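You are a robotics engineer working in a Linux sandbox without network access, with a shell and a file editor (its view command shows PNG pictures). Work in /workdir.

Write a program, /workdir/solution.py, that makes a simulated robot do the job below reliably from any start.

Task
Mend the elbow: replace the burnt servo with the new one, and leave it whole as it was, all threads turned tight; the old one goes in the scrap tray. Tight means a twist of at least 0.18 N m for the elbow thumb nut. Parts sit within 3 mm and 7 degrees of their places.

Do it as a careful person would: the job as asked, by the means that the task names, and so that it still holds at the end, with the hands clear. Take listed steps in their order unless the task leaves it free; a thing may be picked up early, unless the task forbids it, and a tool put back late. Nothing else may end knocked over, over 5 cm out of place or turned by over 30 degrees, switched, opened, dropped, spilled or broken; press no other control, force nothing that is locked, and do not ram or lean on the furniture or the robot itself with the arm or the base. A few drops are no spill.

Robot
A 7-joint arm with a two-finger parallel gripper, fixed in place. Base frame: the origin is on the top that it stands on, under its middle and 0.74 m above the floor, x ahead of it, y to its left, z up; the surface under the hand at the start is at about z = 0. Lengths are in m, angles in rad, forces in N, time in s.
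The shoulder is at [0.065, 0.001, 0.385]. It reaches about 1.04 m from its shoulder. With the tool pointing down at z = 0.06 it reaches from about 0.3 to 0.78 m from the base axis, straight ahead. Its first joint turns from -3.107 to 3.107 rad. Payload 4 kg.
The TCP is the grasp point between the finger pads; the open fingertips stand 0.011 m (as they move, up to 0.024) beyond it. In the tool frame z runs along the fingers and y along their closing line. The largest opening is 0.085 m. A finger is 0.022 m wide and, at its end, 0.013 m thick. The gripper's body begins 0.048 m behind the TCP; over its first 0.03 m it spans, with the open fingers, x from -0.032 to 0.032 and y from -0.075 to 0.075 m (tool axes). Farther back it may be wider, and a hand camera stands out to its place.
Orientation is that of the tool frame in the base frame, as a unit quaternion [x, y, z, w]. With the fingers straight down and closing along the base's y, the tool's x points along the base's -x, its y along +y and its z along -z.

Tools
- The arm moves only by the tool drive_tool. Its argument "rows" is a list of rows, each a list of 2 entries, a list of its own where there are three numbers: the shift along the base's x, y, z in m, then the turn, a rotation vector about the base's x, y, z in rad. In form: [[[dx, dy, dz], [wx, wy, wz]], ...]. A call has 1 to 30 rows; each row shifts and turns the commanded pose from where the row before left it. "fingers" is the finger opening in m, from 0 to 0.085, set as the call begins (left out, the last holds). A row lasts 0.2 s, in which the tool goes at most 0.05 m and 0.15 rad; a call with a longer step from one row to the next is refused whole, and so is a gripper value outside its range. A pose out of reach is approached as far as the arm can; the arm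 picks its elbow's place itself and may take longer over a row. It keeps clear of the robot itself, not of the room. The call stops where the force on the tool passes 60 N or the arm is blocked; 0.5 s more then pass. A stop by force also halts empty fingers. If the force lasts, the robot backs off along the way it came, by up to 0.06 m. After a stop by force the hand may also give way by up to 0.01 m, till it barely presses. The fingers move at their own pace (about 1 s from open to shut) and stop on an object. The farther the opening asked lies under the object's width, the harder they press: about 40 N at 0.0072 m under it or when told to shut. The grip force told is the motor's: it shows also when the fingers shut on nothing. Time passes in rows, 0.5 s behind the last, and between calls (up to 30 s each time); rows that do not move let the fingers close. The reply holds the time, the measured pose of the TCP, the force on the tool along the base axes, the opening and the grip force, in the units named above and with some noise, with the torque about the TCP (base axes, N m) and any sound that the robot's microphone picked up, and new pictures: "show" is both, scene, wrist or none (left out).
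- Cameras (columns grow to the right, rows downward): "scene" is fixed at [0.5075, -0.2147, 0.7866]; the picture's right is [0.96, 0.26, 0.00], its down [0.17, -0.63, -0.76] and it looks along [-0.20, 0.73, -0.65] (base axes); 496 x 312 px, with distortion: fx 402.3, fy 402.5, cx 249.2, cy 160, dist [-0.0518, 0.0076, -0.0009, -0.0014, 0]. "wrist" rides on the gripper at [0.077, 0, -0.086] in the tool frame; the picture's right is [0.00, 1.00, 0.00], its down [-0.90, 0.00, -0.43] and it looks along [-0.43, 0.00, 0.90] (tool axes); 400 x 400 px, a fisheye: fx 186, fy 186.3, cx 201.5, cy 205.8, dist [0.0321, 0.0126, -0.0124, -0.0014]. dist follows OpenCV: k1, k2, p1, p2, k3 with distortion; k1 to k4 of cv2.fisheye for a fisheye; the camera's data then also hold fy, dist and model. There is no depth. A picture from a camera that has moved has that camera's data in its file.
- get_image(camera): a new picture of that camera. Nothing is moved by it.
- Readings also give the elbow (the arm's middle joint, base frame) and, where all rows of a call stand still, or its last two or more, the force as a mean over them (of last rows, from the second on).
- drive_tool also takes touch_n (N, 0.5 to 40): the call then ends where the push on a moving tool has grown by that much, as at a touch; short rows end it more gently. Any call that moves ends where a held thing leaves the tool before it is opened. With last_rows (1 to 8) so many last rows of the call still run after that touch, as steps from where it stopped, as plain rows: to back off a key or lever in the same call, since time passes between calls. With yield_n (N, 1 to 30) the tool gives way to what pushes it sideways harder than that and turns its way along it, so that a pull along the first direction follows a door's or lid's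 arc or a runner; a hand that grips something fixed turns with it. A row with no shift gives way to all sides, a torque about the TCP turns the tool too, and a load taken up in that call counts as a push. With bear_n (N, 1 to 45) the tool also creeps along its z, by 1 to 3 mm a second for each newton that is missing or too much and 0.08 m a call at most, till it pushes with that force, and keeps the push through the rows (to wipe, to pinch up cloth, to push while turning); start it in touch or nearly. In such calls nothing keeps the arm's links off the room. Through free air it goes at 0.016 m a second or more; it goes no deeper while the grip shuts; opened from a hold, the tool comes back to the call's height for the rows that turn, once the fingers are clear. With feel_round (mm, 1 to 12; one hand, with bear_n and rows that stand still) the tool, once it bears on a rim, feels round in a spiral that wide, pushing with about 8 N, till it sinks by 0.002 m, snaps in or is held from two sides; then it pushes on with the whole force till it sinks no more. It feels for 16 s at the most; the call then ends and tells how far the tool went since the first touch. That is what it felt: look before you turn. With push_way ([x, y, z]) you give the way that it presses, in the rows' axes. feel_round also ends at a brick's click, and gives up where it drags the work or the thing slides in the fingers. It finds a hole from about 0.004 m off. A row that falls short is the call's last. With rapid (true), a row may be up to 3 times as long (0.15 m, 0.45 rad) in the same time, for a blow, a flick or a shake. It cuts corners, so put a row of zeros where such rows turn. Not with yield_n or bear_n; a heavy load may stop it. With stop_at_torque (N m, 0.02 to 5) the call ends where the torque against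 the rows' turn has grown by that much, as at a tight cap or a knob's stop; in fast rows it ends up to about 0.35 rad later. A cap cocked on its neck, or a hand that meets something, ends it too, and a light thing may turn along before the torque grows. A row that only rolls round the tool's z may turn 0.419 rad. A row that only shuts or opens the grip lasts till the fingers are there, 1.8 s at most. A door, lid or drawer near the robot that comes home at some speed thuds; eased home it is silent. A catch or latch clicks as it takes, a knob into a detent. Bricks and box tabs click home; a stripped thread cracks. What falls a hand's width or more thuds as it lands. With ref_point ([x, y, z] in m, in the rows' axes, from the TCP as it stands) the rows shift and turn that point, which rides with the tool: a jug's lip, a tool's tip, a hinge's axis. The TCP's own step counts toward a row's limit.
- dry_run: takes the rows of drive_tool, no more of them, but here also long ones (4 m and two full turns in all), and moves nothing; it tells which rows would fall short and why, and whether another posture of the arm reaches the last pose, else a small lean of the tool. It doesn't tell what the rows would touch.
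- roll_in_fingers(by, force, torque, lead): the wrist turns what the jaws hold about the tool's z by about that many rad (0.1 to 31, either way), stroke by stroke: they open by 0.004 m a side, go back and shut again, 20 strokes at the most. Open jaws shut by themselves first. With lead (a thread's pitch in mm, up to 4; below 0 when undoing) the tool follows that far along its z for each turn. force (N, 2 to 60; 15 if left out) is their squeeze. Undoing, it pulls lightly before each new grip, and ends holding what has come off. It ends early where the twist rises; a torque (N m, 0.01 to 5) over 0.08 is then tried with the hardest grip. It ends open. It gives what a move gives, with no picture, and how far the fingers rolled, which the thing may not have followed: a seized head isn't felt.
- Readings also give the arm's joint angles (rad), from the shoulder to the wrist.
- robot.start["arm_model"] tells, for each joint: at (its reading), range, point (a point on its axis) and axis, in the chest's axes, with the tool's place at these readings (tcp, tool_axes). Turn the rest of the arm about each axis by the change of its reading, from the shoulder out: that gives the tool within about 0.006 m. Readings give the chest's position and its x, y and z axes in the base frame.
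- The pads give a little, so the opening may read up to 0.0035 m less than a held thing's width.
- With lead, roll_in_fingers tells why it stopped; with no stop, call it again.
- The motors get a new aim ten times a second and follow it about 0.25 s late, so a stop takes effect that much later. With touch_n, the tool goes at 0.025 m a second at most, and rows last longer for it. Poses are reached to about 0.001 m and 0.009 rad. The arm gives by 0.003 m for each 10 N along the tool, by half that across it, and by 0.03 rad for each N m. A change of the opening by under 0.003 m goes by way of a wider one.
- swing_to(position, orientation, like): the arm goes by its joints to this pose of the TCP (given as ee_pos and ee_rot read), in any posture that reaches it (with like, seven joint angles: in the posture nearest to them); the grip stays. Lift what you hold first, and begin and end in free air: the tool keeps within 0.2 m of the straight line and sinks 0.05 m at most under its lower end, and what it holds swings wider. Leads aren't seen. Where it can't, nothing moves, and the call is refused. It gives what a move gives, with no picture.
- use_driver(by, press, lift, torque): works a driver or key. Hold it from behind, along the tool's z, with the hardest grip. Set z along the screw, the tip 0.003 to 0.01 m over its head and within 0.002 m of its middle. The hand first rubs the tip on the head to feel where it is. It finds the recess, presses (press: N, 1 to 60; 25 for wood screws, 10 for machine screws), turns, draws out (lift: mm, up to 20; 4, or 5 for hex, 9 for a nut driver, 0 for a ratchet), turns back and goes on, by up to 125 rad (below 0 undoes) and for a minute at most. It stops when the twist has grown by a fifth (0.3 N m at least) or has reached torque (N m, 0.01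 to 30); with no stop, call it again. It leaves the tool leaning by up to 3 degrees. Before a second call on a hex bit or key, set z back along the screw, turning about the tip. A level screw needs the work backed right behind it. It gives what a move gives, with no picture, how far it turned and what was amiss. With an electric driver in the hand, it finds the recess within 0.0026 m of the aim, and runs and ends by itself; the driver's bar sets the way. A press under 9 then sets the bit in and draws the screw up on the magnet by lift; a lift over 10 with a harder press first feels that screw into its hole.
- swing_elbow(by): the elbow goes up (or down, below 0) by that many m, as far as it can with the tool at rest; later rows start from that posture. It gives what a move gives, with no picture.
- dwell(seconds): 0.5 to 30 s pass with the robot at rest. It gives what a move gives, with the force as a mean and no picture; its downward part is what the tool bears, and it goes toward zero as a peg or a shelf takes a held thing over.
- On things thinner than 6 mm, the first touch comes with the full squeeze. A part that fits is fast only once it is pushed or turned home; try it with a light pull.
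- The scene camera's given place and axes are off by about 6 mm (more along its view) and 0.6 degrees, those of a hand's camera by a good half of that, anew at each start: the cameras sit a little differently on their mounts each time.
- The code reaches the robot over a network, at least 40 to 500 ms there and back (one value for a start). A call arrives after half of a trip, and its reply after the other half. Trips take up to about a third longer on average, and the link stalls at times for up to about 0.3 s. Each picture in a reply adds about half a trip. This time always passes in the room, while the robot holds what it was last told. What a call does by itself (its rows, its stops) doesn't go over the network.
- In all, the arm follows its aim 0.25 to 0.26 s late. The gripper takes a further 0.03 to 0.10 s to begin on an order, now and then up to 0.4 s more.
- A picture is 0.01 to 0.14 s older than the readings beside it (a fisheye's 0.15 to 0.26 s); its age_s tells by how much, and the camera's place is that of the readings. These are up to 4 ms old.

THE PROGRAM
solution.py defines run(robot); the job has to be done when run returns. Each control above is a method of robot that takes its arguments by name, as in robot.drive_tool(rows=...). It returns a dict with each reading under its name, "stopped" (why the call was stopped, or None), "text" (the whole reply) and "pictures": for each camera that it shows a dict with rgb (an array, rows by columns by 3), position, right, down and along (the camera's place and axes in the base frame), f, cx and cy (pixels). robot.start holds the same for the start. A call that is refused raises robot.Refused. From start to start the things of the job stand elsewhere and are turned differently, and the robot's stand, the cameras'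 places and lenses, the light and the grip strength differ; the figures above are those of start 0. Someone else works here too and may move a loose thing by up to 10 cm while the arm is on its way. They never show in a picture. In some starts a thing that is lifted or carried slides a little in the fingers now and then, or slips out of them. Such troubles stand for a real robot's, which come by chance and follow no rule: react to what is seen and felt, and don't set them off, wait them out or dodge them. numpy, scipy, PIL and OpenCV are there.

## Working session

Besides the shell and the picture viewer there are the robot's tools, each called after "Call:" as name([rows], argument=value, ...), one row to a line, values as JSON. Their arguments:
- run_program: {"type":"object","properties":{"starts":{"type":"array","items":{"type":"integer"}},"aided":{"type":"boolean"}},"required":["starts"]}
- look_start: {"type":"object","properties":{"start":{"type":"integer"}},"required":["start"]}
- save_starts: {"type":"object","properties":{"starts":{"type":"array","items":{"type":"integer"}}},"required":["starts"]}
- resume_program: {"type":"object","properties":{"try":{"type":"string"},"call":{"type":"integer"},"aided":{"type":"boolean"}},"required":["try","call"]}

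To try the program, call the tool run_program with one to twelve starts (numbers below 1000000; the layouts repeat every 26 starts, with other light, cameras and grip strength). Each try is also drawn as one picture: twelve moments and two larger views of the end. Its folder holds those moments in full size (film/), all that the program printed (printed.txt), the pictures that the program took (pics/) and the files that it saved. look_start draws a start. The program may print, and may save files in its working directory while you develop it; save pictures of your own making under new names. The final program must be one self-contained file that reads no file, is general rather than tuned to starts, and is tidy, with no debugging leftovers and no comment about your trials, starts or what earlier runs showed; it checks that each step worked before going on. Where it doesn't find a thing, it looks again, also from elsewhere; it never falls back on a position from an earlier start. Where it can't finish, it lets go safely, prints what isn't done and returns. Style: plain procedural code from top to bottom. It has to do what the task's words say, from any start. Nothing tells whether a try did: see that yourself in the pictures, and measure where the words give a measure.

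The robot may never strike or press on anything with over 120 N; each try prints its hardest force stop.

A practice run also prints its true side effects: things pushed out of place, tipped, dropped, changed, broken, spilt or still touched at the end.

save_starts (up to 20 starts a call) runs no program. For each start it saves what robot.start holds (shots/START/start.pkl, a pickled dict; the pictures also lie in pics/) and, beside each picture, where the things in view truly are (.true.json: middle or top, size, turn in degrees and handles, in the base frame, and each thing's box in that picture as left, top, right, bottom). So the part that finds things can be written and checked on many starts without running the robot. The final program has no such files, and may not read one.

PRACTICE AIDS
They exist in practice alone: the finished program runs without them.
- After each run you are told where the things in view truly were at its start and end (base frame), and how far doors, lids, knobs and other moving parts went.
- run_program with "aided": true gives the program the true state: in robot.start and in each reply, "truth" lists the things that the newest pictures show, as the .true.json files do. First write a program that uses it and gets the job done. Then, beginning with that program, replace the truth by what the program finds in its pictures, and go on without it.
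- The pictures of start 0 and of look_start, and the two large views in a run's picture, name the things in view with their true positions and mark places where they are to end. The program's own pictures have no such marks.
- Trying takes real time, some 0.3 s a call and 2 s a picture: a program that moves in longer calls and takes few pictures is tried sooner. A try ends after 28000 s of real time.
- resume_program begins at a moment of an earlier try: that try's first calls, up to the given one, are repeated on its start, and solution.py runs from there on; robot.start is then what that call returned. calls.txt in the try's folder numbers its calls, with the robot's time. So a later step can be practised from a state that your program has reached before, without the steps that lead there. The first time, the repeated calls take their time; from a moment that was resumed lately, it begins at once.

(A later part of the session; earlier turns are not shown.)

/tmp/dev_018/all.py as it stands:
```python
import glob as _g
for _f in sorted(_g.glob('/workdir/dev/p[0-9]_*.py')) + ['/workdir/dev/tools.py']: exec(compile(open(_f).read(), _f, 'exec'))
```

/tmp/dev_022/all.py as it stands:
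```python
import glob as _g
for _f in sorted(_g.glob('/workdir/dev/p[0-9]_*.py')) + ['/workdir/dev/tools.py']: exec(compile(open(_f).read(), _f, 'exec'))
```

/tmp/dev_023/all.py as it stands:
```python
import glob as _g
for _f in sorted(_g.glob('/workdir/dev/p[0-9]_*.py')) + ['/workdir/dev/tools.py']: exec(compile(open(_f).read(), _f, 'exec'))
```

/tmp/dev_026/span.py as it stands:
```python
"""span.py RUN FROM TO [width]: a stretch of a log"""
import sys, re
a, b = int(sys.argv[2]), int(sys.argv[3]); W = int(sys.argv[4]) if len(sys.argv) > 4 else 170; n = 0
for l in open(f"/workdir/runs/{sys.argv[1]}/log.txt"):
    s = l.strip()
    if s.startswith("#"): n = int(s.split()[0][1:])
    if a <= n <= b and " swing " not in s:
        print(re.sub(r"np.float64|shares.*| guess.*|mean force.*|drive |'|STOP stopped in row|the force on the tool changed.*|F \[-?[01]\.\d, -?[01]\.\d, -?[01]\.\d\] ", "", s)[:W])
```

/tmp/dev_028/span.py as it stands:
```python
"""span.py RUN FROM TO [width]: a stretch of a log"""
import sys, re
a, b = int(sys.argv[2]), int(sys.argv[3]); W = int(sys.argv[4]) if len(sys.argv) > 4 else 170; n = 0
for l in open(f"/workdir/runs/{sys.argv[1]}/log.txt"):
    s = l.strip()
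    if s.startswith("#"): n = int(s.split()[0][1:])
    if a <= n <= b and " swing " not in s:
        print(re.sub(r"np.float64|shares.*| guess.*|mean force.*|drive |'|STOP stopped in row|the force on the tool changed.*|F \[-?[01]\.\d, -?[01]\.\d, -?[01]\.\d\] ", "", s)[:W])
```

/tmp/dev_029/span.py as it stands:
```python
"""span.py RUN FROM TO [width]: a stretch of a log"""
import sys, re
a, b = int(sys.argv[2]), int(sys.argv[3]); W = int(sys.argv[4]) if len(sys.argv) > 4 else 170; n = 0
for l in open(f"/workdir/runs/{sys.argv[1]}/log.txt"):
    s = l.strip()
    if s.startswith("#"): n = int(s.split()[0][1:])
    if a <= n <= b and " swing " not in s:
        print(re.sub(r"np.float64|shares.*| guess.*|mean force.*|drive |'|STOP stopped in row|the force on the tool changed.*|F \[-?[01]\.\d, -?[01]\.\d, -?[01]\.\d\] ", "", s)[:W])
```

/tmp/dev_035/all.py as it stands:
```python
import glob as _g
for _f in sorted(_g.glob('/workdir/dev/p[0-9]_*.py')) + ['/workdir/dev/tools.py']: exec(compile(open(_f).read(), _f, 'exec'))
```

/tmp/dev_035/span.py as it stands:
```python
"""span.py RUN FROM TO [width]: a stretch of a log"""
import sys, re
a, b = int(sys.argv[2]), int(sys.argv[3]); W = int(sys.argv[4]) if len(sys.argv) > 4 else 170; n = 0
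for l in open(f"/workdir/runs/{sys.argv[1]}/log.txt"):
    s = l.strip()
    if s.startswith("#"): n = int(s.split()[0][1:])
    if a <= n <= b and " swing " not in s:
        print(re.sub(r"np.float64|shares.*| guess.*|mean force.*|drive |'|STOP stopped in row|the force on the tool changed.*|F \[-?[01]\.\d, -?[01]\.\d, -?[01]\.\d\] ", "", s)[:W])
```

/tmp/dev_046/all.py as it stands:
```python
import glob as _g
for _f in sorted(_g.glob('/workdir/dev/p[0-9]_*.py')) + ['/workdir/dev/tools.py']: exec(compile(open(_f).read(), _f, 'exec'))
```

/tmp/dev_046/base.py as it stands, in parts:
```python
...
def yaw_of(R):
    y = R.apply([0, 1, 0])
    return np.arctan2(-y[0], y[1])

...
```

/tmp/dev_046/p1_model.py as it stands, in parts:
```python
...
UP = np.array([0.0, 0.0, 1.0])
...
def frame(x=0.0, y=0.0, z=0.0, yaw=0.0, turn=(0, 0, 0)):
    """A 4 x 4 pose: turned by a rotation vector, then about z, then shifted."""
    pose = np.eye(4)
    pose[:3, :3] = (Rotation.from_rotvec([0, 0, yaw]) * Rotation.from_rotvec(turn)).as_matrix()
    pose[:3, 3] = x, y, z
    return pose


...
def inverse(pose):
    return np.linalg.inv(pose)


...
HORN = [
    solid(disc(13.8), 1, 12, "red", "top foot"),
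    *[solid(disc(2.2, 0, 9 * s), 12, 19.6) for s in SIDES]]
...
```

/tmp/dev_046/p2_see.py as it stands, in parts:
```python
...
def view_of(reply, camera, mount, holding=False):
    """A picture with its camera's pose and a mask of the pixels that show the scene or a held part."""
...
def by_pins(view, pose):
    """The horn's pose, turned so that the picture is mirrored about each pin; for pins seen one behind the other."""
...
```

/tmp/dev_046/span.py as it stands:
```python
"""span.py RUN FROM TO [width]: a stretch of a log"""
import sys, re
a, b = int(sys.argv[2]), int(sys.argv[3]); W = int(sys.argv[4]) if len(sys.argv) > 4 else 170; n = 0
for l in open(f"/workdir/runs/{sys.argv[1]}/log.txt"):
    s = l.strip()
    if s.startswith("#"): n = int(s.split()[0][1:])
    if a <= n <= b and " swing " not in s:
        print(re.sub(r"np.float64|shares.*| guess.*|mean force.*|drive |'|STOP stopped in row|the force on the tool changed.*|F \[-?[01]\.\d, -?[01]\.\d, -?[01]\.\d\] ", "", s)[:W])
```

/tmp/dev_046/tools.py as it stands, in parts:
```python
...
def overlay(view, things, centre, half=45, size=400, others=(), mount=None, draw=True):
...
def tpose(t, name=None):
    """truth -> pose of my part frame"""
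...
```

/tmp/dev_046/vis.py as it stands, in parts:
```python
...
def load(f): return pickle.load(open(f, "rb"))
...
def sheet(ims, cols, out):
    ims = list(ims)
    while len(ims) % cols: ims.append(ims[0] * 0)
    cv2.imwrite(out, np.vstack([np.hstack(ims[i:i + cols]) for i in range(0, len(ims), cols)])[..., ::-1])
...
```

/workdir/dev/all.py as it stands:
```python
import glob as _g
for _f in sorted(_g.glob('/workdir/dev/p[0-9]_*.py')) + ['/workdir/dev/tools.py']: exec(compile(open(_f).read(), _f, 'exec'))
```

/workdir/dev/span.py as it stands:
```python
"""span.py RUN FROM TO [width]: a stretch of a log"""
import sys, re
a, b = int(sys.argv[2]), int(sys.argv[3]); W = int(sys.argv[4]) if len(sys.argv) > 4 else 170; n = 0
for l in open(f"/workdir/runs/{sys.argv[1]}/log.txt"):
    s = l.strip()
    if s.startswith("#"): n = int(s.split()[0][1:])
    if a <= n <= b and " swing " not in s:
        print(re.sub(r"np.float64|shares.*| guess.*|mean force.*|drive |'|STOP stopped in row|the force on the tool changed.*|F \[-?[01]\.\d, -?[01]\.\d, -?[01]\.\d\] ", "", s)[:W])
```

```bash
cd /workdir; python3 dev/span.py 046_start222 240 282 215
```

```text
#240 t879 3  (185.2 -124.7 145.3 y24.6 t0.4) w26.8 q1 0.15 q7 0.11 el 0.66
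#241 t881 5  (1.7 -47.0 144.9 y-0.2 t0.7) w26.8 q1 0.06 q7 -0.07 el 0.48
#242 t882 1 {touch_n: 4} (0.9 -49.4 141.0 y-0.1 t0.7) w26.8 q1 0.06 q7 -0.07 el 0.47
#243 t883 1 {show: wrist} (1.0 -49.2 141.0 y-0.2 t0.7) w26.8 q1 0.06 q7 -0.07 el 0.48
< watch True grip [ 0.5 -0.5 23.5] [-0.6 -0. ] (0.8 -49.6 117.5 y135.1 t0.2) TRUE (0.5 -49.3 117.5 y134.0 t0.1) tilt 0 
#244 t885 3 {touch_n: 4} (-0.6 -48.9 134.7 y-0.7 t0.7) w26.8 q1 0.06 q7 -0.07 el 0.47
#245 t886 2 {touch_n: 4} (0.2 -49.7 131.8 y-0.5 t0.7) w26.8 q1 0.06 q7 -0.08 el 0.47
#246 t889 18 {touch_n: 4} (-0.0 -49.1 124.0 y-0.7 t0.6) w26.8 q1 0.06 q7 -0.08 el 0.47  11: 
#247 t890 12 {touch_n: 8} (-0.0 -49.1 124.0 y-0.7 t0.6) w26.8 q1 0.06 q7 -0.08 el 0.47  6: 
#248 t894 10 {bear_n: 5} (-0.7 -49.6 123.6 y-114.9 t0.7) F [-1.6, 0.0, 5.0] w26.2 q1 0.09 q7 -2.02 el 0.48
#249 t896 6 {touch_n: 8} (-0.7 -49.6 123.6 y-114.7 t0.5) F [2.0, -0.9, -3.4] w26.2 q1 0.09 q7 -2.02 el 0.48
#250 t898 4 {touch_n: 15} (-0.7 -49.6 123.6 y-114.7 t0.7) w26.2 q1 0.09 q7 -2.02 el 0.48  4: 
#251 t898 1 {show: wrist} (-0.6 -49.6 123.6 y-114.6 t0.7) F [5.1, 0.0, -1.5] w26.8 q1 0.09 q7 -2.02 el 0.48
< watch True grip [ 0.4  0.6 23.4] [-0.7 -0. ] (-0.1 -49.6 100.2 y20.7 t0.2) TRUE (-0.6 -49.3 99.5 y20.0 t0.1) tilt 0 
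#252 t900 16 {touch_n: 4} (-0.5 -49.6 123.6 y-107.6 t0.7) w26.8 q1 0.09 q7 -1.90 el 0.48  3: 
#253 t902 15 {touch_n: 4} (-0.3 -49.6 123.7 y-68.0 t0.4) w26.8 q1 0.07 q7 -1.23 el 0.48  7: 
#254 t904 12 {touch_n: 4} (-0.2 -49.6 123.7 y-52.9 t0.6) w26.8 q1 0.07 q7 -0.97 el 0.48  5: 
#255 t906 12 {touch_n: 8} (-0.2 -49.5 123.8 y-40.2 t0.5) w26.8 q1 0.07 q7 -0.75 el 0.47  5: 
#256 t909 10 {bear_n: 5} (-0.9 -49.5 123.4 y-154.6 t0.9) F [-1.6, 0.4, 6.3] w26.1 q1 0.11 q7 -2.70 el 0.49
#257 t911 6 {touch_n: 8} (-0.8 -49.5 123.4 y-155.1 t0.9) F [4.2, 1.5, -3.8] w26.1 q1 0.11 q7 -2.70 el 0.49
#258 t912 4 {touch_n: 15} (-0.8 -49.5 123.5 y-155.0 t0.9) F [12.8, 1.7, -12.5] w26.1 q1 0.11 q7 -2.70 el 0.49
#259 t913 1 {show: wrist} (-0.8 -49.5 123.5 y-155.0 t1.0) F [12.5, 2.8, -13.2] w26.1 q1 0.11 q7 -2.70 el 0.49
< watch True grip [ 0.4  1.  24. ] [-0.7  0. ] (-0.4 -50.2 99.5 y-19.7 t0.4) TRUE (-0.6 -49.3 99.5 y-20.0 t0.1) tilt 0 
#260 t915 21 {touch_n: 4} (-0.8 -49.6 123.4 y-147.7 t0.8) w26.1 q1 0.11 q7 -2.58 el 0.49  3: 
#261 t917 20 {touch_n: 4} (-0.7 -49.6 123.5 y-133.6 t0.8) w26.7 q1 0.10 q7 -2.34 el 0.49  4: 
#262 t918 19 {touch_n: 4} (-0.6 -49.7 123.5 y-110.7 t0.5) w26.7 q1 0.09 q7 -1.95 el 0.48  5: 
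#263 t921 15 {touch_n: 8} (-0.2 -49.7 123.6 y-54.9 t0.3) w26.7 q1 0.07 q7 -1.00 el 0.48  9: 
#264 t925 10 {bear_n: 5} (-1.0 -49.4 123.3 y-169.6 t0.6) F [-0.4, -1.6, 5.4] w26.4 q1 0.12 q7 -2.96 el 0.48
#265 t926 6 {touch_n: 8} (-1.0 -49.4 123.3 y-169.5 t0.6) F [1.5, 0.8, -3.6] w26.4 q1 0.12 q7 -2.96 el 0.48
#266 t928 5 {touch_n: 15} (-1.1 -49.4 123.3 y-169.5 t0.3) F [6.3, 0.3, -11.1] w26.4 q1 0.11 q7 -2.96 el 0.48
#267 t929 1 {show: wrist} (-1.1 -49.4 123.3 y-169.5 t0.4) F [7.0, 0.4, -12.0] w26.4 q1 0.11 q7 -2.96 el 0.48
< watch True grip [ 0.4  0.8 24.4] [-0.7  0.1] (-0.6 -50.0 98.9 y-34.2 t0.7) TRUE (-0.6 -49.3 99.5 y-35.0 t0.1) tilt 0 
#268 t931 23 {touch_n: 4} (-1.1 -49.4 123.3 y-169.2 t0.4) w26.4 q1 0.11 q7 -2.96 el 0.48  2: 
#269 t932 23 {touch_n: 4} (-1.0 -49.5 123.3 y-159.8 t0.4) w26.4 q1 0.11 q7 -2.79 el 0.48  3: 
#270 t934 22 {touch_n: 4} (-0.7 -49.9 123.5 y-110.9 t0.3) w26.6 q1 0.10 q7 -1.96 el 0.48  9: 
#271 t936 15 {touch_n: 8} (-0.3 -49.8 123.5 y-69.2 t0.2) w26.6 q1 0.08 q7 -1.24 el 0.48  8: 
#272 t941 10 {bear_n: 5} (9.7 -49.9 118.0 y176.7 t1.4) F [-25.1, 1.2, 3.1] w26.2 q1 0.22 q7 -3.07 el 0.46  out of reach, approached as far as the arm can: row 10 (row 10: joint 7 at its end (1 is at the shoulder); s
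#273 t942 7 {touch_n: 8} (9.7 -49.9 118.1 y176.6 t1.3) w26.2 q1 0.23 q7 -3.07 el 0.45  2: 
< insert True (10.6 -50.7 93.7 y-48.1 t2.0)
#274 t1010 roll_ 0 {by: 31, force: 15, torque: 0.25, lead: 1} (-1.3 -48.5 118.6 y31.5 t2.2) w59.3 q1 0.08 q7 0.50 el 0.42  
#275 t1074 roll_ 0 {by: 31, force: 15, torque: 0.25, lead: 1} (-0.6 -49.2 117.9 y-122.5 t1.7) w39.9 q1 0.13 q7 -2.13 el 0.44  
#276 t1138 roll_ 0 {by: 31, force: 15, torque: 0.25, lead: 1} (-0.9 -49.1 118.7 y-152.3 t1.1) w40.8 q1 0.10 q7 -2.68 el 0.46  
#277 t1186 roll_ 0 {by: 31, force: 15, torque: 0.25, lead: 1} (-0.8 -48.9 117.7 y-53.2 t0.7) w40.8 q1 0.09 q7 -0.97 el 0.47 STOP the twist at the wrist rose to the torque asked for 
#278 t1199 roll_ 0 {by: 1, force: 15, torque: 0.33, lead: 1} (-0.9 -48.6 117.7 y-63.3 t0.7) w40.8 q1 0.09 q7 -1.14 el 0.47 STOP the twist at the wrist rose to the torque asked for 
#279 t1200 1 {fingers: 0.0444} (-0.9 -48.6 117.7 y-63.3 t0.7) w44.9 q1 0.09 q7 -1.14 el 0.47  
#280 t1202 5  (-1.2 -48.5 168.5 y-63.3 t0.7) w44.9 q1 0.08 q7 -1.15 el 0.48
#281 t1203 1 {show: wrist} (-1.2 -48.5 168.5 y-63.3 t0.7) w44.9 q1 0.08 q7 -1.15 el 0.48
< confirm front nut True (0.1 -49.8 94.3 y-0.0 t0.1) TRUE (-0.6 -49.3 94.5 y104.0 t0.1) tilt 0 
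> put_on back nut
> grasp back nut
```

```bash
cd /workdir; python3 dev/span.py 046_start219 318 395 200 | grep -v "dry"; python3 dev/span.py 046_start219 505 535 200 | grep -v "dry"
```

```text
#318 t1152 12  (-11.8 -1.2 162.7 y90.6 t0.7) w44.8 q1 1.58 q7 -1.07 el 0.69
#319 t1153 1  (-12.9 -1.6 129.2 y90.7 t0.7) w44.8 q1 1.53 q7 -1.01 el 0.67
#320 t1155 2 {touch_n: 4} (-11.9 -0.1 90.0 y90.8 t0.7) w44.8 q1 1.48 q7 -0.95 el 0.65
#321 t1156 1 {show: wrist} (-11.7 0.1 90.5 y90.8 t0.8) w44.8 q1 1.48 q7 -0.95 el 0.65
< watch True grip [-0.8 -0.9 40.8] [ 0.6 -0.4] (-10.3 0.7 49.7 y0.3 t0.4) TRUE (-11.8 -0.0 49.1 y0.3 t0.0) tilt 0 
#322 t1159 3 {touch_n: 4} (-11.4 0.7 84.4 y90.8 t0.8) w44.8 q1 1.48 q7 -0.95 el 0.65
#323 t1160 2 {touch_n: 4} (-11.9 -1.1 80.1 y90.8 t0.7) w44.8 q1 1.47 q7 -0.93 el 0.65
#324 t1164 23 {touch_n: 4} (-11.6 -0.2 63.4 y90.8 t0.7) w44.8 q1 1.44 q7 -0.91 el 0.63  19: 
#325 t1166 6 {touch_n: 8} (-11.6 -0.0 63.4 y90.1 t0.7) w44.8 q1 1.45 q7 -0.92 el 0.64  6: 
< insert True (-10.3 0.4 22.6 y-0.3 t0.2)
#326 t1168 1 {fingers: 0.062} (-11.4 -0.0 63.4 y90.1 t0.7) w62.1 q1 1.45 q7 -0.92 el 0.64  
#327 t1170 5  (-12.2 1.8 114.1 y90.2 t0.7) w62.1 q1 1.51 q7 -1.02 el 0.67
#328 t1170 1 {show: wrist} (-12.2 1.3 113.6 y90.2 t0.7) w62.1 q1 1.51 q7 -1.02 el 0.66
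< confirm new servo True (-10.6 -0.1 21.5 y0.6 t0.3) TRUE (-11.8 -0.0 22.1 y0.3 t0.0) tilt 0 
> put_on horn
> grasp horn
#330 t1173 1 {fingers: 0.045} (-12.5 1.0 113.5 y90.2 t0.7) w44.9 q1 1.51 q7 -1.02 el 0.66  
#331 t1174 1  (-12.7 0.6 119.0 y90.1 t0.7) w44.9 q1 1.52 q7 -1.03 el 0.67
#332 t1180 19  (226.6 10.6 118.0 y-134.1 t0.6) w44.9 q1 1.02 q7 0.75 el 0.57
#333 t1183 2 {touch_n: 4} (225.6 9.9 87.1 y-134.1 t0.6) w44.9 q1 1.02 q7 0.76 el 0.55
#334 t1184 1 {show: wrist} (225.4 10.0 86.9 y-134.1 t0.6) w44.9 q1 1.02 q7 0.76 el 0.55
< confirm horn True (224.7 11.3 0.0 y-0.6 t0.0) TRUE (223.6 10.2 0.2 y0.3 t0.0) tilt 0 
#335 t1188 16 {touch_n: 4} (224.8 10.9 25.3 y-135.5 t0.3) w44.9 q1 1.03 q7 0.74 el 0.51
#336 t1189 1 {show: wrist} (224.9 11.0 25.7 y-135.5 t0.3) w44.9 q1 1.03 q7 0.74 el 0.51
< confirm horn True (224.5 11.1 0.0 y-1.0 t0.0) TRUE (223.6 10.2 0.2 y0.3 t0.0) tilt 0 
< confirm horn True (224.6 11.2 0.0 y-1.4 t0.0) TRUE (223.6 10.2 0.2 y0.3 t0.0) tilt 0 
#337 t1191 1 {fingers: 0} (224.9 10.8 25.6 y-135.5 t0.3) w27.9 q1 1.03 q7 0.74 el 0.51  
#338 t1192 1 {show: wrist} (224.8 10.9 25.6 y-135.5 t0.3) w27.9 q1 1.03 q7 0.74 el 0.51
< grasp True grip [-0.2  0.4 25.6] [ 0.3 -0.3] (225.0 10.6 0.0 y-0.9 t0.3)  
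> insert horn
#339 t1194 4 {touch_n: 15} (225.3 10.8 37.3 y-135.5 t0.3) w27.9 q1 1.03 q7 0.74 el 0.52
#340 t1195 2  (226.1 10.5 122.5 y-135.4 t0.3) w27.9 q1 1.02 q7 0.73 el 0.57
#341 t1197 6  (-1.6 1.1 122.6 y-134.4 t0.5) w27.5 q1 1.12 q7 0.79 el 0.70
#342 t1199 1 {touch_n: 4} (-2.0 0.2 102.3 y-134.6 t0.5) w27.5 q1 1.11 q7 0.80 el 0.69
#343 t1200 1 {show: wrist} (-1.9 0.3 102.6 y-134.6 t0.5) w27.5 q1 1.11 q7 0.80 el 0.69
< watch True grip [-0.1  0.4 27.2] [ 0.3 -0.1] (-1.6 0.1 75.4 y1.6 t0.2) TRUE (-2.0 0.0 76.1 y10.3 t0.0) tilt 1 
#344 t1202 1 {touch_n: 4} (0.4 0.3 100.5 y-135.7 t0.5) w27.5 q1 1.11 q7 0.79 el 0.69
#345 t1203 2 {touch_n: 4} (-1.3 0.7 95.0 y-135.7 t0.5) w27.5 q1 1.11 q7 0.79 el 0.69
#346 t1207 15 {touch_n: 4} (0.5 0.3 85.6 y-135.7 t0.5) w27.5 q1 1.10 q7 0.79 el 0.68  14: 
#347 t1209 5 {touch_n: 8} (0.5 0.1 85.6 y-136.2 t0.5) w27.5 q1 1.10 q7 0.78 el 0.68  5: 
< insert True (0.8 -0.0 58.4 y-0.1 t0.2)
#348 t1210 1 {fingers: 0.045} (0.5 0.1 85.6 y-136.2 t0.5) w44.9 q1 1.10 q7 0.78 el 0.68  
#349 t1212 5  (-1.0 -0.1 134.5 y-136.2 t0.5) w44.9 q1 1.12 q7 0.75 el 0.71
#350 t1213 1 {show: wrist} (-0.7 -0.1 134.9 y-136.2 t0.5) w44.9 q1 1.12 q7 0.75 el 0.71
< confirm horn True (0.1 0.1 57.9 y1.5 t0.1) TRUE (-0.5 0.0 59.1 y8.3 t0.0) tilt 0 
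> put_on forearm
> grasp forearm
#352 t1215 1 {fingers: 0.043} (-0.7 -0.1 134.8 y-136.2 t0.5) w42.8 q1 1.12 q7 0.75 el 0.71  
#353 t1218 6  (238.8 -100.1 133.7 y179.5 t0.3) w42.8 q1 0.92 q7 0.17 el 0.56
#354 t1220 3 {touch_n: 4} (238.1 -99.7 85.9 y179.6 t0.1) w42.8 q1 0.92 q7 0.19 el 0.54
#355 t1222 1 {show: wrist} (238.0 -99.5 85.6 y179.6 t0.1) w42.8 q1 0.92 q7 0.19 el 0.54
< confirm forearm True (238.6 -100.3 0.0 y-0.1 t0.0) TRUE (238.1 -100.7 0.2 y0.3 t0.0) tilt 0 
#356 t1226 16 {touch_n: 4} (238.8 -99.8 25.6 y179.6 t0.1) w42.8 q1 0.91 q7 0.19 el 0.50
#357 t1227 1 {show: wrist} (238.9 -99.6 26.1 y179.6 t0.1) w42.8 q1 0.91 q7 0.19 el 0.50
< confirm forearm True (238.8 -100.2 0.0 y-0.1 t0.0) TRUE (238.1 -100.7 0.2 y0.3 t0.0) tilt 0 
< confirm forearm True (238.7 -100.2 -0.0 y-0.1 t0.0) TRUE (238.1 -100.7 0.2 y0.3 t0.0) tilt 0 
#358 t1229 1 {fingers: 0} (238.9 -99.6 26.1 y179.6 t0.1) w26.3 q1 0.91 q7 0.19 el 0.50  
#359 t1230 1 {show: wrist} (238.9 -99.6 26.1 y179.6 t0.1) w26.3 q1 0.91 q7 0.19 el 0.50
< grasp True grip [-0.1 -0.3 26.5] [ 0.2 -0. ] (238.8 -99.4 -0.4 y-0.6 t0.3)  
> insert forearm
#360 t1232 5 {touch_n: 15} (239.2 -99.6 38.8 y179.6 t0.1) w26.3 q1 0.91 q7 0.19 el 0.51
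#361 t1233 2  (238.7 -101.4 125.8 y179.6 t0.1) w26.3 q1 0.92 q7 0.19 el 0.56
#362 t1235 5  (51.5 2.3 123.3 y-179.9 t0.3) w26.3 q1 1.22 q7 0.15 el 0.67
#363 t1237 1 {touch_n: 4} (50.3 0.1 116.7 y-179.9 t0.3) w26.3 q1 1.22 q7 0.16 el 0.67
#364 t1238 1 {show: wrist} (50.6 0.3 117.0 y-179.9 t0.3) w26.3 q1 1.22 q7 0.16 el 0.67
< watch True grip [ 0.  -0.5 25.7] [ 0.2 -0.1] (50.8 0.8 91.3 y0.1 t0.1) TRUE (49.5 0.3 91.1 y0.3 t0.0) tilt 0 
#365 t1240 2 {touch_n: 4} (49.8 -0.3 111.7 y179.6 t0.2) w26.3 q1 1.21 q7 0.16 el 0.67
#366 t1241 2 {touch_n: 4} (49.8 -0.1 107.6 y179.7 t0.2) w26.3 q1 1.21 q7 0.16 el 0.67
#367 t1244 17 {touch_n: 4} (49.6 -0.6 104.7 y179.7 t0.0) w26.3 q1 1.21 q7 0.16 el 0.66  7: 
#368 t1246 14 {touch_n: 8} (49.6 -1.5 104.4 y179.8 t0.1) w26.3 q1 1.20 q7 0.16 el 0.66  7: 
#369 t1248 5 {touch_n: 15} (49.3 -0.3 117.9 y179.8 t0.4) w26.3 q1 1.21 q7 0.16 el 0.67
#370 t1248 1 {show: wrist} (49.3 -0.3 117.9 y179.8 t0.4) w26.3 q1 1.21 q7 0.16 el 0.67
< watch True grip [ 0.1 -0.6 25.6] [ 0.6 -0.3] (49.5 0.4 92.3 y-0.2 t0.3) TRUE (48.8 -0.4 92.1 y0.3 t0.0) tilt 0 
#371 t1251 2 {touch_n: 4} (50.0 0.2 112.3 y-179.8 t1.1) w26.3 q1 1.20 q7 0.17 el 0.67
#372 t1252 2 {touch_n: 4} (51.3 -1.3 108.7 y-179.9 t1.1) w26.3 q1 1.19 q7 0.18 el 0.67
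#373 t1254 18 {touch_n: 4} (51.0 -1.6 104.9 y179.9 t0.9) w26.3 q1 1.19 q7 0.18 el 0.67  8: 
#374 t1257 14 {touch_n: 8} (51.1 -0.4 101.2 y-179.9 t0.8) w26.3 q1 1.19 q7 0.17 el 0.67  10: 
#375 t1259 6 {touch_n: 15} (50.3 -1.0 117.7 y-179.9 t0.9) w26.3 q1 1.20 q7 0.16 el 0.67
#376 t1260 1 {show: wrist} (50.1 -1.0 117.3 y-179.9 t0.8) w26.3 q1 1.20 q7 0.16 el 0.67
< watch True grip [-0.4 -0.4 25.3] [ 3.8 -0.3] (50.1 -0.6 92.0 y0.0 t3.1) TRUE (50.2 -1.8 91.1 y0.3 t0.0) tilt 3 
#377 t1262 3 {touch_n: 4} (47.5 -0.4 112.4 y180.0 t4.0) w26.3 q1 1.21 q7 0.17 el 0.68
#378 t1263 2 {touch_n: 4} (47.6 -0.2 107.9 y180.0 t4.0) w26.3 q1 1.20 q7 0.18 el 0.68
#379 t1266 17 {touch_n: 4} (47.8 -0.7 104.4 y180.0 t3.9) w26.3 q1 1.20 q7 0.18 el 0.67  8: 
#380 t1268 14 {touch_n: 8} (48.5 -1.4 102.7 y-179.8 t3.7) w26.3 q1 1.19 q7 0.18 el 0.67  9: 
#381 t1270 5 {touch_n: 15} (47.4 -0.6 117.5 y-179.8 t4.0) w26.3 q1 1.20 q7 0.17 el 0.68
#382 t1271 1 {show: wrist} (47.1 -0.7 117.0 y-179.8 t3.8) w26.3 q1 1.20 q7 0.17 el 0.68
< watch True grip [-0.6 -0.8 25. ] [ 5.3 -0.2] (48.2 0.1 92.0 y0.2 t1.4) TRUE (47.4 -0.4 91.1 y0.3 t0.0) tilt 2 
#383 t1273 2 {touch_n: 4} (46.6 -1.6 112.3 y-179.7 t5.5) w26.3 q1 1.20 q7 0.18 el 0.68
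#384 t1275 2 {touch_n: 4} (48.0 -2.2 107.5 y-179.8 t5.5) w26.3 q1 1.19 q7 0.19 el 0.68
#385 t1277 17 {touch_n: 4} (48.7 -1.8 104.0 y-179.9 t5.1) w26.3 q1 1.19 q7 0.19 el 0.68  7: 
#386 t1279 14 {touch_n: 8} (48.7 -1.8 103.4 y-179.7 t5.3) w26.3 q1 1.19 q7 0.19 el 0.68  7: 
#387 t1281 5 {touch_n: 15} (48.5 -1.1 116.5 y-179.8 t5.4) w26.3 q1 1.20 q7 0.17 el 0.68
#388 t1282 1 {show: wrist} (48.4 -1.4 116.0 y-179.7 t5.3) w26.3 q1 1.20 q7 0.17 el 0.68
< watch True grip [-0.7 -0.8 24.8] [ 6.1 -0.4] (50.0 -0.5 91.2 y0.3 t0.8) TRUE (49.5 -1.1 91.1 y0.3 t0.0) tilt 1 
#389 t1284 2 {touch_n: 4} (47.4 0.5 112.0 y179.7 t6.6) w26.3 q1 1.20 q7 0.17 el 0.69
#390 t1285 2 {touch_n: 4} (48.0 1.1 108.2 y179.7 t6.5) w26.3 q1 1.20 q7 0.17 el 0.68
#391 t1287 18 {touch_n: 4} (47.9 0.4 104.1 y179.7 t6.4) w26.3 q1 1.19 q7 0.18 el 0.68  7: 
#392 t1289 14 {touch_n: 8} (48.4 -0.1 102.9 y179.6 t6.0) w26.3 q1 1.19 q7 0.18 el 0.68  8: 
#393 t1291 5 {touch_n: 15} (48.6 0.3 117.5 y179.6 t6.0) w26.3 q1 1.20 q7 0.16 el 0.69
< insert False (50.6 1.1 92.7 y-0.3 t0.2)
> put_down forearm
< free_spot forearm (60.0 -140.0 -0.0 y-0.3 t0.0)
#395 t1297 5 {touch_n: 15} (47.6 0.2 130.0 y179.6 t6.0) w26.3 q1 1.21 q7 0.15 el 0.70
#505 t1493 1  (196.9 -119.3 89.6 y-179.6 t12.4) w26.2 q1 0.79 q7 0.17 el 0.63
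#506 t1495 3 {touch_n: 4} (198.0 -121.4 49.5 y-179.6 t12.4) w26.2 q1 0.78 q7 0.18 el 0.60
#507 t1496 1 {show: wrist} (198.2 -121.4 49.5 y-179.6 t12.4) w26.2 q1 0.78 q7 0.18 el 0.60
< watch True grip [-20.8  -0.3  18. ] [15.1 -0. ] (181.8 -121.2 27.5 y-0.1 t2.9) TRUE (182.3 -121.5 27.2 y0.3 t0.0) tilt 3 
#508 t1500 20 {touch_n: 2.5} (195.8 -121.3 26.2 y-179.7 t14.2) w26.2 q1 0.77 q7 0.19 el 0.59  15: 
#509 t1502 1 {fingers: 0.043} (195.7 -121.3 26.0 y-179.7 t14.2) w42.8 q1 0.77 q7 0.19 el 0.59  
#510 t1504 5  (183.9 -120.7 73.3 y-179.6 t14.3) w42.8 q1 0.78 q7 0.18 el 0.62
#511 t1505 1 {show: wrist} (184.0 -120.7 73.6 y-179.6 t14.3) w42.8 q1 0.78 q7 0.18 el 0.62
< confirm forearm True (179.9 -120.9 0.0 y0.1 t0.0) TRUE (179.5 -121.5 0.2 y0.3 t0.0) tilt 0 
> grasp forearm
#513 t1508 1 {fingers: 0.043} (183.9 -120.7 73.6 y-179.6 t14.3) w42.8 q1 0.78 q7 0.18 el 0.62  
#514 t1509 1  (184.1 -120.6 85.2 y-179.6 t14.3) w42.8 q1 0.78 q7 0.18 el 0.63
#515 t1510 2  (180.7 -121.1 85.6 y-179.7 t0.5) w42.8 q1 0.80 q7 0.13 el 0.59
#516 t1511 1 {show: wrist} (180.5 -120.8 85.7 y-179.7 t0.4) w42.8 q1 0.80 q7 0.13 el 0.59
< confirm forearm True (180.0 -121.0 -0.0 y0.1 t0.0) TRUE (179.5 -121.5 0.2 y0.3 t0.0) tilt 0 
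#517 t1515 16 {touch_n: 4} (180.5 -120.2 24.6 y-179.7 t0.4) w42.8 q1 0.79 q7 0.13 el 0.55
#518 t1516 1 {show: wrist} (180.5 -120.2 25.1 y-179.7 t0.4) w42.8 q1 0.79 q7 0.13 el 0.55
< confirm forearm True (180.0 -120.8 0.0 y0.1 t0.0) TRUE (179.5 -121.5 0.2 y0.3 t0.0) tilt 0 
< confirm forearm True (180.0 -120.8 0.0 y0.1 t0.0) TRUE (179.5 -121.5 0.2 y0.3 t0.0) tilt 0 
#519 t1518 1 {fingers: 0} (180.4 -120.1 25.0 y-179.7 t0.4) w26.1 q1 0.79 q7 0.13 el 0.55  
#520 t1519 1 {show: wrist} (180.6 -120.1 25.0 y-179.7 t0.4) w26.1 q1 0.79 q7 0.13 el 0.55
< grasp True grip [-0.6 -0.5 25.1] [ 0.5 -0.1] (180.1 -119.6 -0.1 y-0.1 t0.2)  
> insert forearm
#521 t1521 5 {touch_n: 15} (179.7 -120.8 38.3 y-179.7 t0.4) w26.1 q1 0.79 q7 0.13 el 0.56
#522 t1523 2  (181.0 -123.1 128.4 y-179.7 t0.5) w26.1 q1 0.79 q7 0.12 el 0.62
#523 t1524 4  (49.6 -0.8 126.0 y-179.7 t0.9) w26.1 q1 1.04 q7 -0.09 el 0.69
#524 t1526 1 {touch_n: 4} (50.0 -1.1 116.8 y-179.7 t0.9) w26.1 q1 1.04 q7 -0.08 el 0.68
#525 t1526 1 {show: wrist} (50.1 -1.1 116.6 y-179.7 t0.9) w26.1 q1 1.04 q7 -0.08 el 0.68
< watch True grip [-0.6 -0.5 25.6] [ 0.6 -0.3] (49.9 -0.4 91.0 y-0.0 t0.2) TRUE (49.5 -1.1 92.1 y0.3 t0.0) tilt 1 
#526 t1529 2 {touch_n: 4} (50.7 -0.3 111.7 y-179.7 t0.9) w26.1 q1 1.04 q7 -0.08 el 0.68
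#527 t1530 2 {touch_n: 4} (50.6 -0.6 108.5 y-179.7 t0.9) w26.1 q1 1.04 q7 -0.08 el 0.68
#528 t1532 17 {touch_n: 4} (50.1 0.1 103.4 y-179.5 t0.8) w26.1 q1 1.04 q7 -0.08 el 0.67  8: 
#529 t1536 12 {touch_n: 8} (51.0 -0.5 95.9 y-179.7 t0.8) w26.1 q1 1.03 q7 -0.08 el 0.67  12: 
< insert True (50.7 0.2 70.3 y-0.0 t0.1)
#530 t1537 1 {fingers: 0.043} (51.0 -0.5 95.9 y-179.7 t0.8) w42.8 q1 1.03 q7 -0.08 el 0.67  
#531 t1539 5  (49.6 -0.4 145.9 y-179.7 t0.8) w42.8 q1 1.04 q7 -0.10 el 0.70
#532 t1540 1 {show: wrist} (49.6 -0.5 145.4 y-179.7 t0.8) w42.8 q1 1.04 q7 -0.10 el 0.70
< confirm forearm True (50.1 0.2 70.1 y-0.1 t0.1) TRUE (50.2 -0.4 71.1 y0.3 t0.0) tilt 0 
> put_on bridge
> grasp bridge
#534 t1542 1 {fingers: 0.043} (49.6 -0.5 145.4 y-179.7 t0.8) w42.8 q1 1.04 q7 -0.10 el 0.70  
#535 t1545 7  (182.1 210.0 147.3 y135.4 t0.3) w42.8 q1 1.35 q7 -1.12 el 0.55
```

```bash
cd /workdir; sed -n 80,237p dev/p1_model.py; grep -n "def by_pins" -A32 dev/p2_see.py
```

```text
    return [(x, y, radius)]


def block(x0, x1, y0, y1, radius=0.5):
    x0, x1, y0, y1 = *sorted([x0, x1]), *sorted([y0, y1])
    return [(x, y, radius) for x in (x0 + radius, x1 - radius) for y in (y0 + radius, y1 - radius)]


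def solid(circles, z0, z1, colour=None, rims="top"):
    """An upright prism over the hull of some circles (x, y, radius), all given in mm.

    rims names the outlines that show as edges; a solid without height is a hole's mouth or a mark.
    """
    circles = np.array(circles, float) / 1000
    fine = np.linspace(0, 2 * PI, 181)
    ways = np.stack([np.cos(fine), np.sin(fine)], 1)
    outer = circles[np.argmax(ways @ circles[:, :2].T + circles[:, 2], 1)]
    hull = outer[:, :2] + outer[:, 2:] * ways
    length = np.r_[0, np.cumsum(np.linalg.norm(np.diff(hull, axis=0), axis=1))]
    count = int(np.clip(length[-1] / 0.002, 12, 120))
    at = (np.arange(count) + 0.5) * length[-1] / count
    facing = np.interp(at, length, fine)
    return SimpleNamespace(
        outline=np.stack([np.interp(at, length, hull[:, k]) for k in (0, 1)], 1),
        normals=np.stack([np.cos(facing), np.sin(facing)], 1),
        corners=circles[:, :2] + circles[:, 2:] * np.sign(circles[:, :2]) * 0.7,
        reach=np.max(NORMALS @ circles[:, :2].T + circles[:, 2], 1),
        z0=z0 / 1000, z1=z1 / 1000, colour=colour, rims=rims)


def shifted(shape, x, y, z):
    return [SimpleNamespace(**{**vars(piece), "outline": piece.outline + [x, y], "z0": piece.z0 + z,
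                               "z1": piece.z1 + z, "reach": piece.reach + NORMALS @ [x, y]}) for piece in shape]


def at_height(points, z):
    return np.c_[points, np.full(len(points), z)]


def rims_of(piece):
    return np.vstack([at_height(piece.outline, piece.z0), at_height(piece.outline, piece.z1)])


def points_on(shape):
    """A thin cloud of points over the shape's faces."""
    points = []
    for piece in [piece for piece in shape if piece.z1 > piece.z0]:
        rims, middle = rims_of(piece), np.r_[piece.outline.mean(0), 0]
        levels = np.linspace(piece.z0, piece.z1, 2 + int((piece.z1 - piece.z0) / 0.025))
        points += [at_height(piece.outline[::4], z) for z in levels]
        points.append(((rims - middle) * [0.5, 0.5, 1] + middle)[::8])
    return np.vstack(points)


def depth_in(piece, points):
    """How far points lie inside the outline of a solid."""
    return np.min(piece.reach - points[:, :2] @ NORMALS.T, 1)


def finger_reach(opening):
    """How far the fingertips stand beyond the TCP."""
    return np.interp(opening, [0.02, 0.036, 0.045, 0.06, 0.085], [0.0241, 0.0231, 0.0218, 0.0189, 0.0107])


def hand_shape(opening):
    """Fingers, knuckles, body and camera in the tool frame."""
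    half, tip = 500 * opening, 1000 * finger_reach(opening)
    shape = [solid(block(-11, 11, s * half, s * (half + 13)), tip - 45, tip) for s in SIDES]
    shape += [solid(block(-19, 19, s * (half + 2), s * (half + 35)), -70, tip - 44) for s in SIDES]
    shape += [solid(block(-15, 15, s * 45, s * 75), -90, -34) for s in SIDES]
    shape += [solid(block(-8, 8, s * (half + 13), s * (half + 42)), -50, tip - 31) for s in SIDES]
    return shape + [solid(block(-36, 36, -66, 66, 20), -140, -50), solid(block(40, 102, -22, 22, 8), -130, -70)]


WRIST = [solid(disc(50), -330, -150)]
JIG = [
    solid(block(-170, 149.7, -69.7, 69.7), 0, 11.8),
    solid([(-140, 0, 16), (0, 0, 22)], 12, 21.8, "white"),
    solid([(-114.8, 0, 5.8), (-60.2, 0, 5.8)], 21.8, 21.8),
    solid([(0, -50, 12), (0, 50, 12)], 12, 21.8),
    solid(block(-37.3, 15.3, -16, 16), 22, 35.8, rims=""),
    solid(block(-34.3, 12.6, -13.2, 13.2), 35.8, 35.8),
    solid(block(103, 116.4, -20, 20), 12, 71, rims=""),
    *[solid(block(103, 116.4, 16 * s, 20 * s), 71, 79.5) for s in SIDES],
    *[solid(disc(7, 0, 50 * s), 22, 84) for s in SIDES],
    *[solid(disc(3, 0, 50 * s), 84, 103, rims="") for s in SIDES],
    *[solid(disc(3.5, x, 58.2 * s), 11.8, 11.8) for x in (-158.6, 138.3) for s in SIDES]]
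SERVO = [
    solid(block(-22.4, 22.4, -12.2, 12.2, 1), 1, 34.4, "dark", "top foot"),
    solid(block(-22.4, 22.4, -12.2, 12.2, 1), 30.8, 30.8),
    solid(disc(8, 11), 34.4, 37, rims=""),
    solid(disc(2.8, 11), 37, 44),
    *[solid(disc(1.3, 19.3 * s, 9.4 * t), 34.9, 34.9) for s in SIDES for t in SIDES]]
BURNT_SERVO = [SimpleNamespace(**{**vars(SERVO[0]), "colour": "scorched"}), *SERVO[1:]]
SERVO_SIDES = [
    solid(block(-22.4, 22.4, -12.2, 12.2, 1), 5.5, 30, rims="foot corners"),
    solid(block(-15.5, 15.5, -12.2, 12.2), 14.5, 27.3, rims="top foot corners")]
PIN = 0.009
HORN = [
    solid(disc(13.8), 1, 12, "red", "top foot"),
    *[solid(disc(2.2, 0, 9 * s), 12, 19.6) for s in SIDES]]
FOREARM = [
    solid([(-50, 0, 13), (85, 0, 13)], 0.6, 12, "orange", "top foot"),
    solid(disc(17.8, -50), 0.6, 12, "orange", "top foot"),
    solid([(-10.2, 0, 3.3), (40.2, 0, 3.3)], 12, 12),
    solid(disc(3.9, 85.3), 12, 12),
    solid(disc(4.7, -50), 12, 23),
    *[solid(disc(2.5, -50, 9.1 * s), 12, 12) for s in SIDES]]
BRIDGE = [
    solid([(0, -50, 12.9), (0, 50, 12.9)], 0, 10, "grey", "top foot"),
    solid(disc(5.5), 10, 10),
    *[solid(disc(3.5, 0, 50 * s), 10, 10) for s in SIDES]]
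NUT = [
    solid(disc(13.5), 3.8, 15, "dark", "top foot"),
    solid(disc(8), 0, 3.8, rims=""),
    solid(disc(5), 15, 15),
    solid(disc(2.7), 15, 15)]
TRAY = [solid(block(-70, 70, -55, 55, 9), 3, 35, "red")]
TRAY_WALLS = [
    solid(block(-70, 70, -55, 55), 0, 4),
    *[solid(block(-70, 70, 51 * s, 55 * s), 0, 35) for s in SIDES],
    *[solid(block(66 * s, 70 * s, -55, 55), 0, 35) for s in SIDES]]


def new_part(name, shape, seat, rise, grips, lead, spots=(), marks=(), metal="steel", alike=(0,), sides=(),
             screwed=False):
    """A part and how it is handled; lengths are given in mm.

    seat: its place on the jig; rise: the TCP's height over its foot in a grip; grips: the hand's yaw
    against the part and the width there; lead: how far over the seat it begins to engage;
    spots: where else than at its middle it can be gripped;
    alike: turns that leave its outline the same; marks: the tips of its metal pins, which tell these apart;
    sides: further edges that show when it has fallen over.
    """
    body = np.vstack([rims_of(piece) for piece in shape if piece.colour])
    return SimpleNamespace(
        name=name, shape=shape, middle=(body.min(0) + body.max(0)) / 2, size=np.ptp(body, axis=0),
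        seat=np.array(seat) / 1000, rise=rise / 1000, lead=lead / 1000, spots=np.array([(0, 0), *spots]) / 1000,
        grips=[(yaw, width / 1000) for yaw, width in grips], marks=np.reshape(marks, (-1, 3)) / 1000,
        metal=metal, alike=alike, in_full=[*shape, *sides], screwed=screwed, round=len(shape[0].corners) == 1,
        pose=None, placed=False)


def new_parts():
    """The nuts, bridge, forearm, horn and burnt servo in the order of taking off, then the new servo."""
    across, along, all_round = (PI / 2, -PI / 2), (0, PI), np.arange(8) * PI / 4
    servo = dict(seat=(-11, 0, 22), rise=42, lead=14, marks=[(11, 0, 44)], metal="brass", alike=(0, PI),
                 sides=SERVO_SIDES, grips=[*product(across, [45]), *product(along, [24.4])])
    return [
        *[new_part(name, NUT, (0, y, 94), 26.5, product(all_round, [27.4]), 9, screwed=True)
          for name, y in (("front nut", -50), ("back nut", 50))],
        new_part("bridge", BRIDGE, (0, 0, 84), 26, product(across, [26]), 19, spots=product([0], (-44, -22, 22, 44))),
        new_part("forearm", FOREARM, (50, 0, 71), 25.5, product(along, [26]), 9,
                 spots=product((-20, 20, 45, 70), [0]), marks=[(-50, 0, 23)]),
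        new_part("horn", HORN, (0, 0, 59), 26, product(all_round, [28]), 7,
                 marks=[(0, 9, 19.6), (0, -9, 19.6)], alike=np.radians(np.arange(-90, 90, 4))),
        new_part("burnt servo", BURNT_SERVO, **servo),
        new_part("new servo", SERVO, **servo)]
202:def by_pins(view, pose):
203-    """The horn's pose, turned so that the picture is mirrored about each pin; for pins seen one behind the other."""
204-    eye = camera_pose(view)[:3, 3]
205-    offsets, turn = np.arange(-50, 51) * 0.0001, 0
206-    for side in SIDES:
207-        line = apply(pose, grid([0], [PIN * side], np.linspace(0.014, 0.021, 8)))
208-        across = np.cross(line[-1] - eye, pose[:3, 2])
209-        if abs(across @ pose[:3, 0]) < 0.9 * np.linalg.norm(across):
210-            return pose
211-        strips = sample(view.rgb, project(view, line[:, None] + offsets[:, None] * pose[:3, 0]))
212-        windows = np.lib.stride_tricks.sliding_window_view(strips, 61, 1)
213-        skew = np.sum((windows - windows[..., ::-1]) ** 2, (0, 2, 3)) / windows.var(3).sum((0, 2))
214-        turn -= side * offsets[30 + np.argmin(skew)] / (2 * PIN)
215-    return pose @ frame(yaw=turn)
216-
217-
218-def agreement(views, shape, poses, slack=0.0):
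219-    """For each pose, how well the shape's colours show inside its outline and end there: 1 at best, 0 for not."""
220-    score, seen, full = np.zeros(len(poses)), np.zeros(len(poses)), 0
221-    for piece in [piece for piece in shape if piece.colour]:
222-        keep = np.arange(len(piece.outline)) % (1 + len(piece.outline) // 20) == 0
223-        for other in shape:
224-            if other is not piece and other.z1 > other.z0 and other.z1 >= piece.z1:
225-                keep &= depth_in(other, piece.outline) < -0.001
226-        outline, normals = piece.outline[keep], piece.normals[keep]
227-        full += len(outline) * 2
228-        for view in views:
229-            eye = np.einsum("nji,nj->ni", poses[:, :3, :3], camera_pose(view)[:3, 3] - poses[:, :3, 3])
230-            outward = (eye[:, :2] @ normals.T - np.sum(outline * normals, 1))[..., None]
231-            middle, half = (piece.z1 + piece.z0) / 2, (piece.z1 - piece.z0) / 2
232-            over = eye[:, 2, None, None] - middle
233-            end = -np.sign(outward * over)
234-            rim = at_height(outline, middle) + end * half * UP
```

```bash
cd /workdir; cat > /tmp/h.py <<'E'
exec(open('dev/all.py').read())
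ims=[]
for c in (338,343,350):
    r=load(f'runs/046_start219/c{c}.pkl'); st=r['_state']
    v=view_of(r,'wrist',st['mount'],holding=st['held'] is not None)
    t=[t for t in r['truth'] if 'horn' in t['name']][0]; T=tpose(t)
    im=overlay(v,[],T[:3,3]+0.012*UP,half=50,draw=False); ims.append(im)
    im=overlay(v,[(HORN,T)],T[:3,3]+0.012*UP,half=50); ims.append(im)
    print(c, np.degrees(yaw_of(inverse(st['jig'])@T)), np.degrees(yaw_of(inverse(st['jig'])@by_pins(v,T))), np.degrees(yaw_of(inverse(st['jig'])@by_pins(v,T@frame(yaw=-0.15)))))
sheet(ims[::2]+ims[1::2],3)
E
python3 /tmp/h.py
```

```text
338 0.26952472202587274 0.26952472202587274 -8.324841966510085
343 10.269525303043782 10.269525303043782 1.675157821419192
350 8.269525114799206 8.269525114799206 -0.32484221054273504
```

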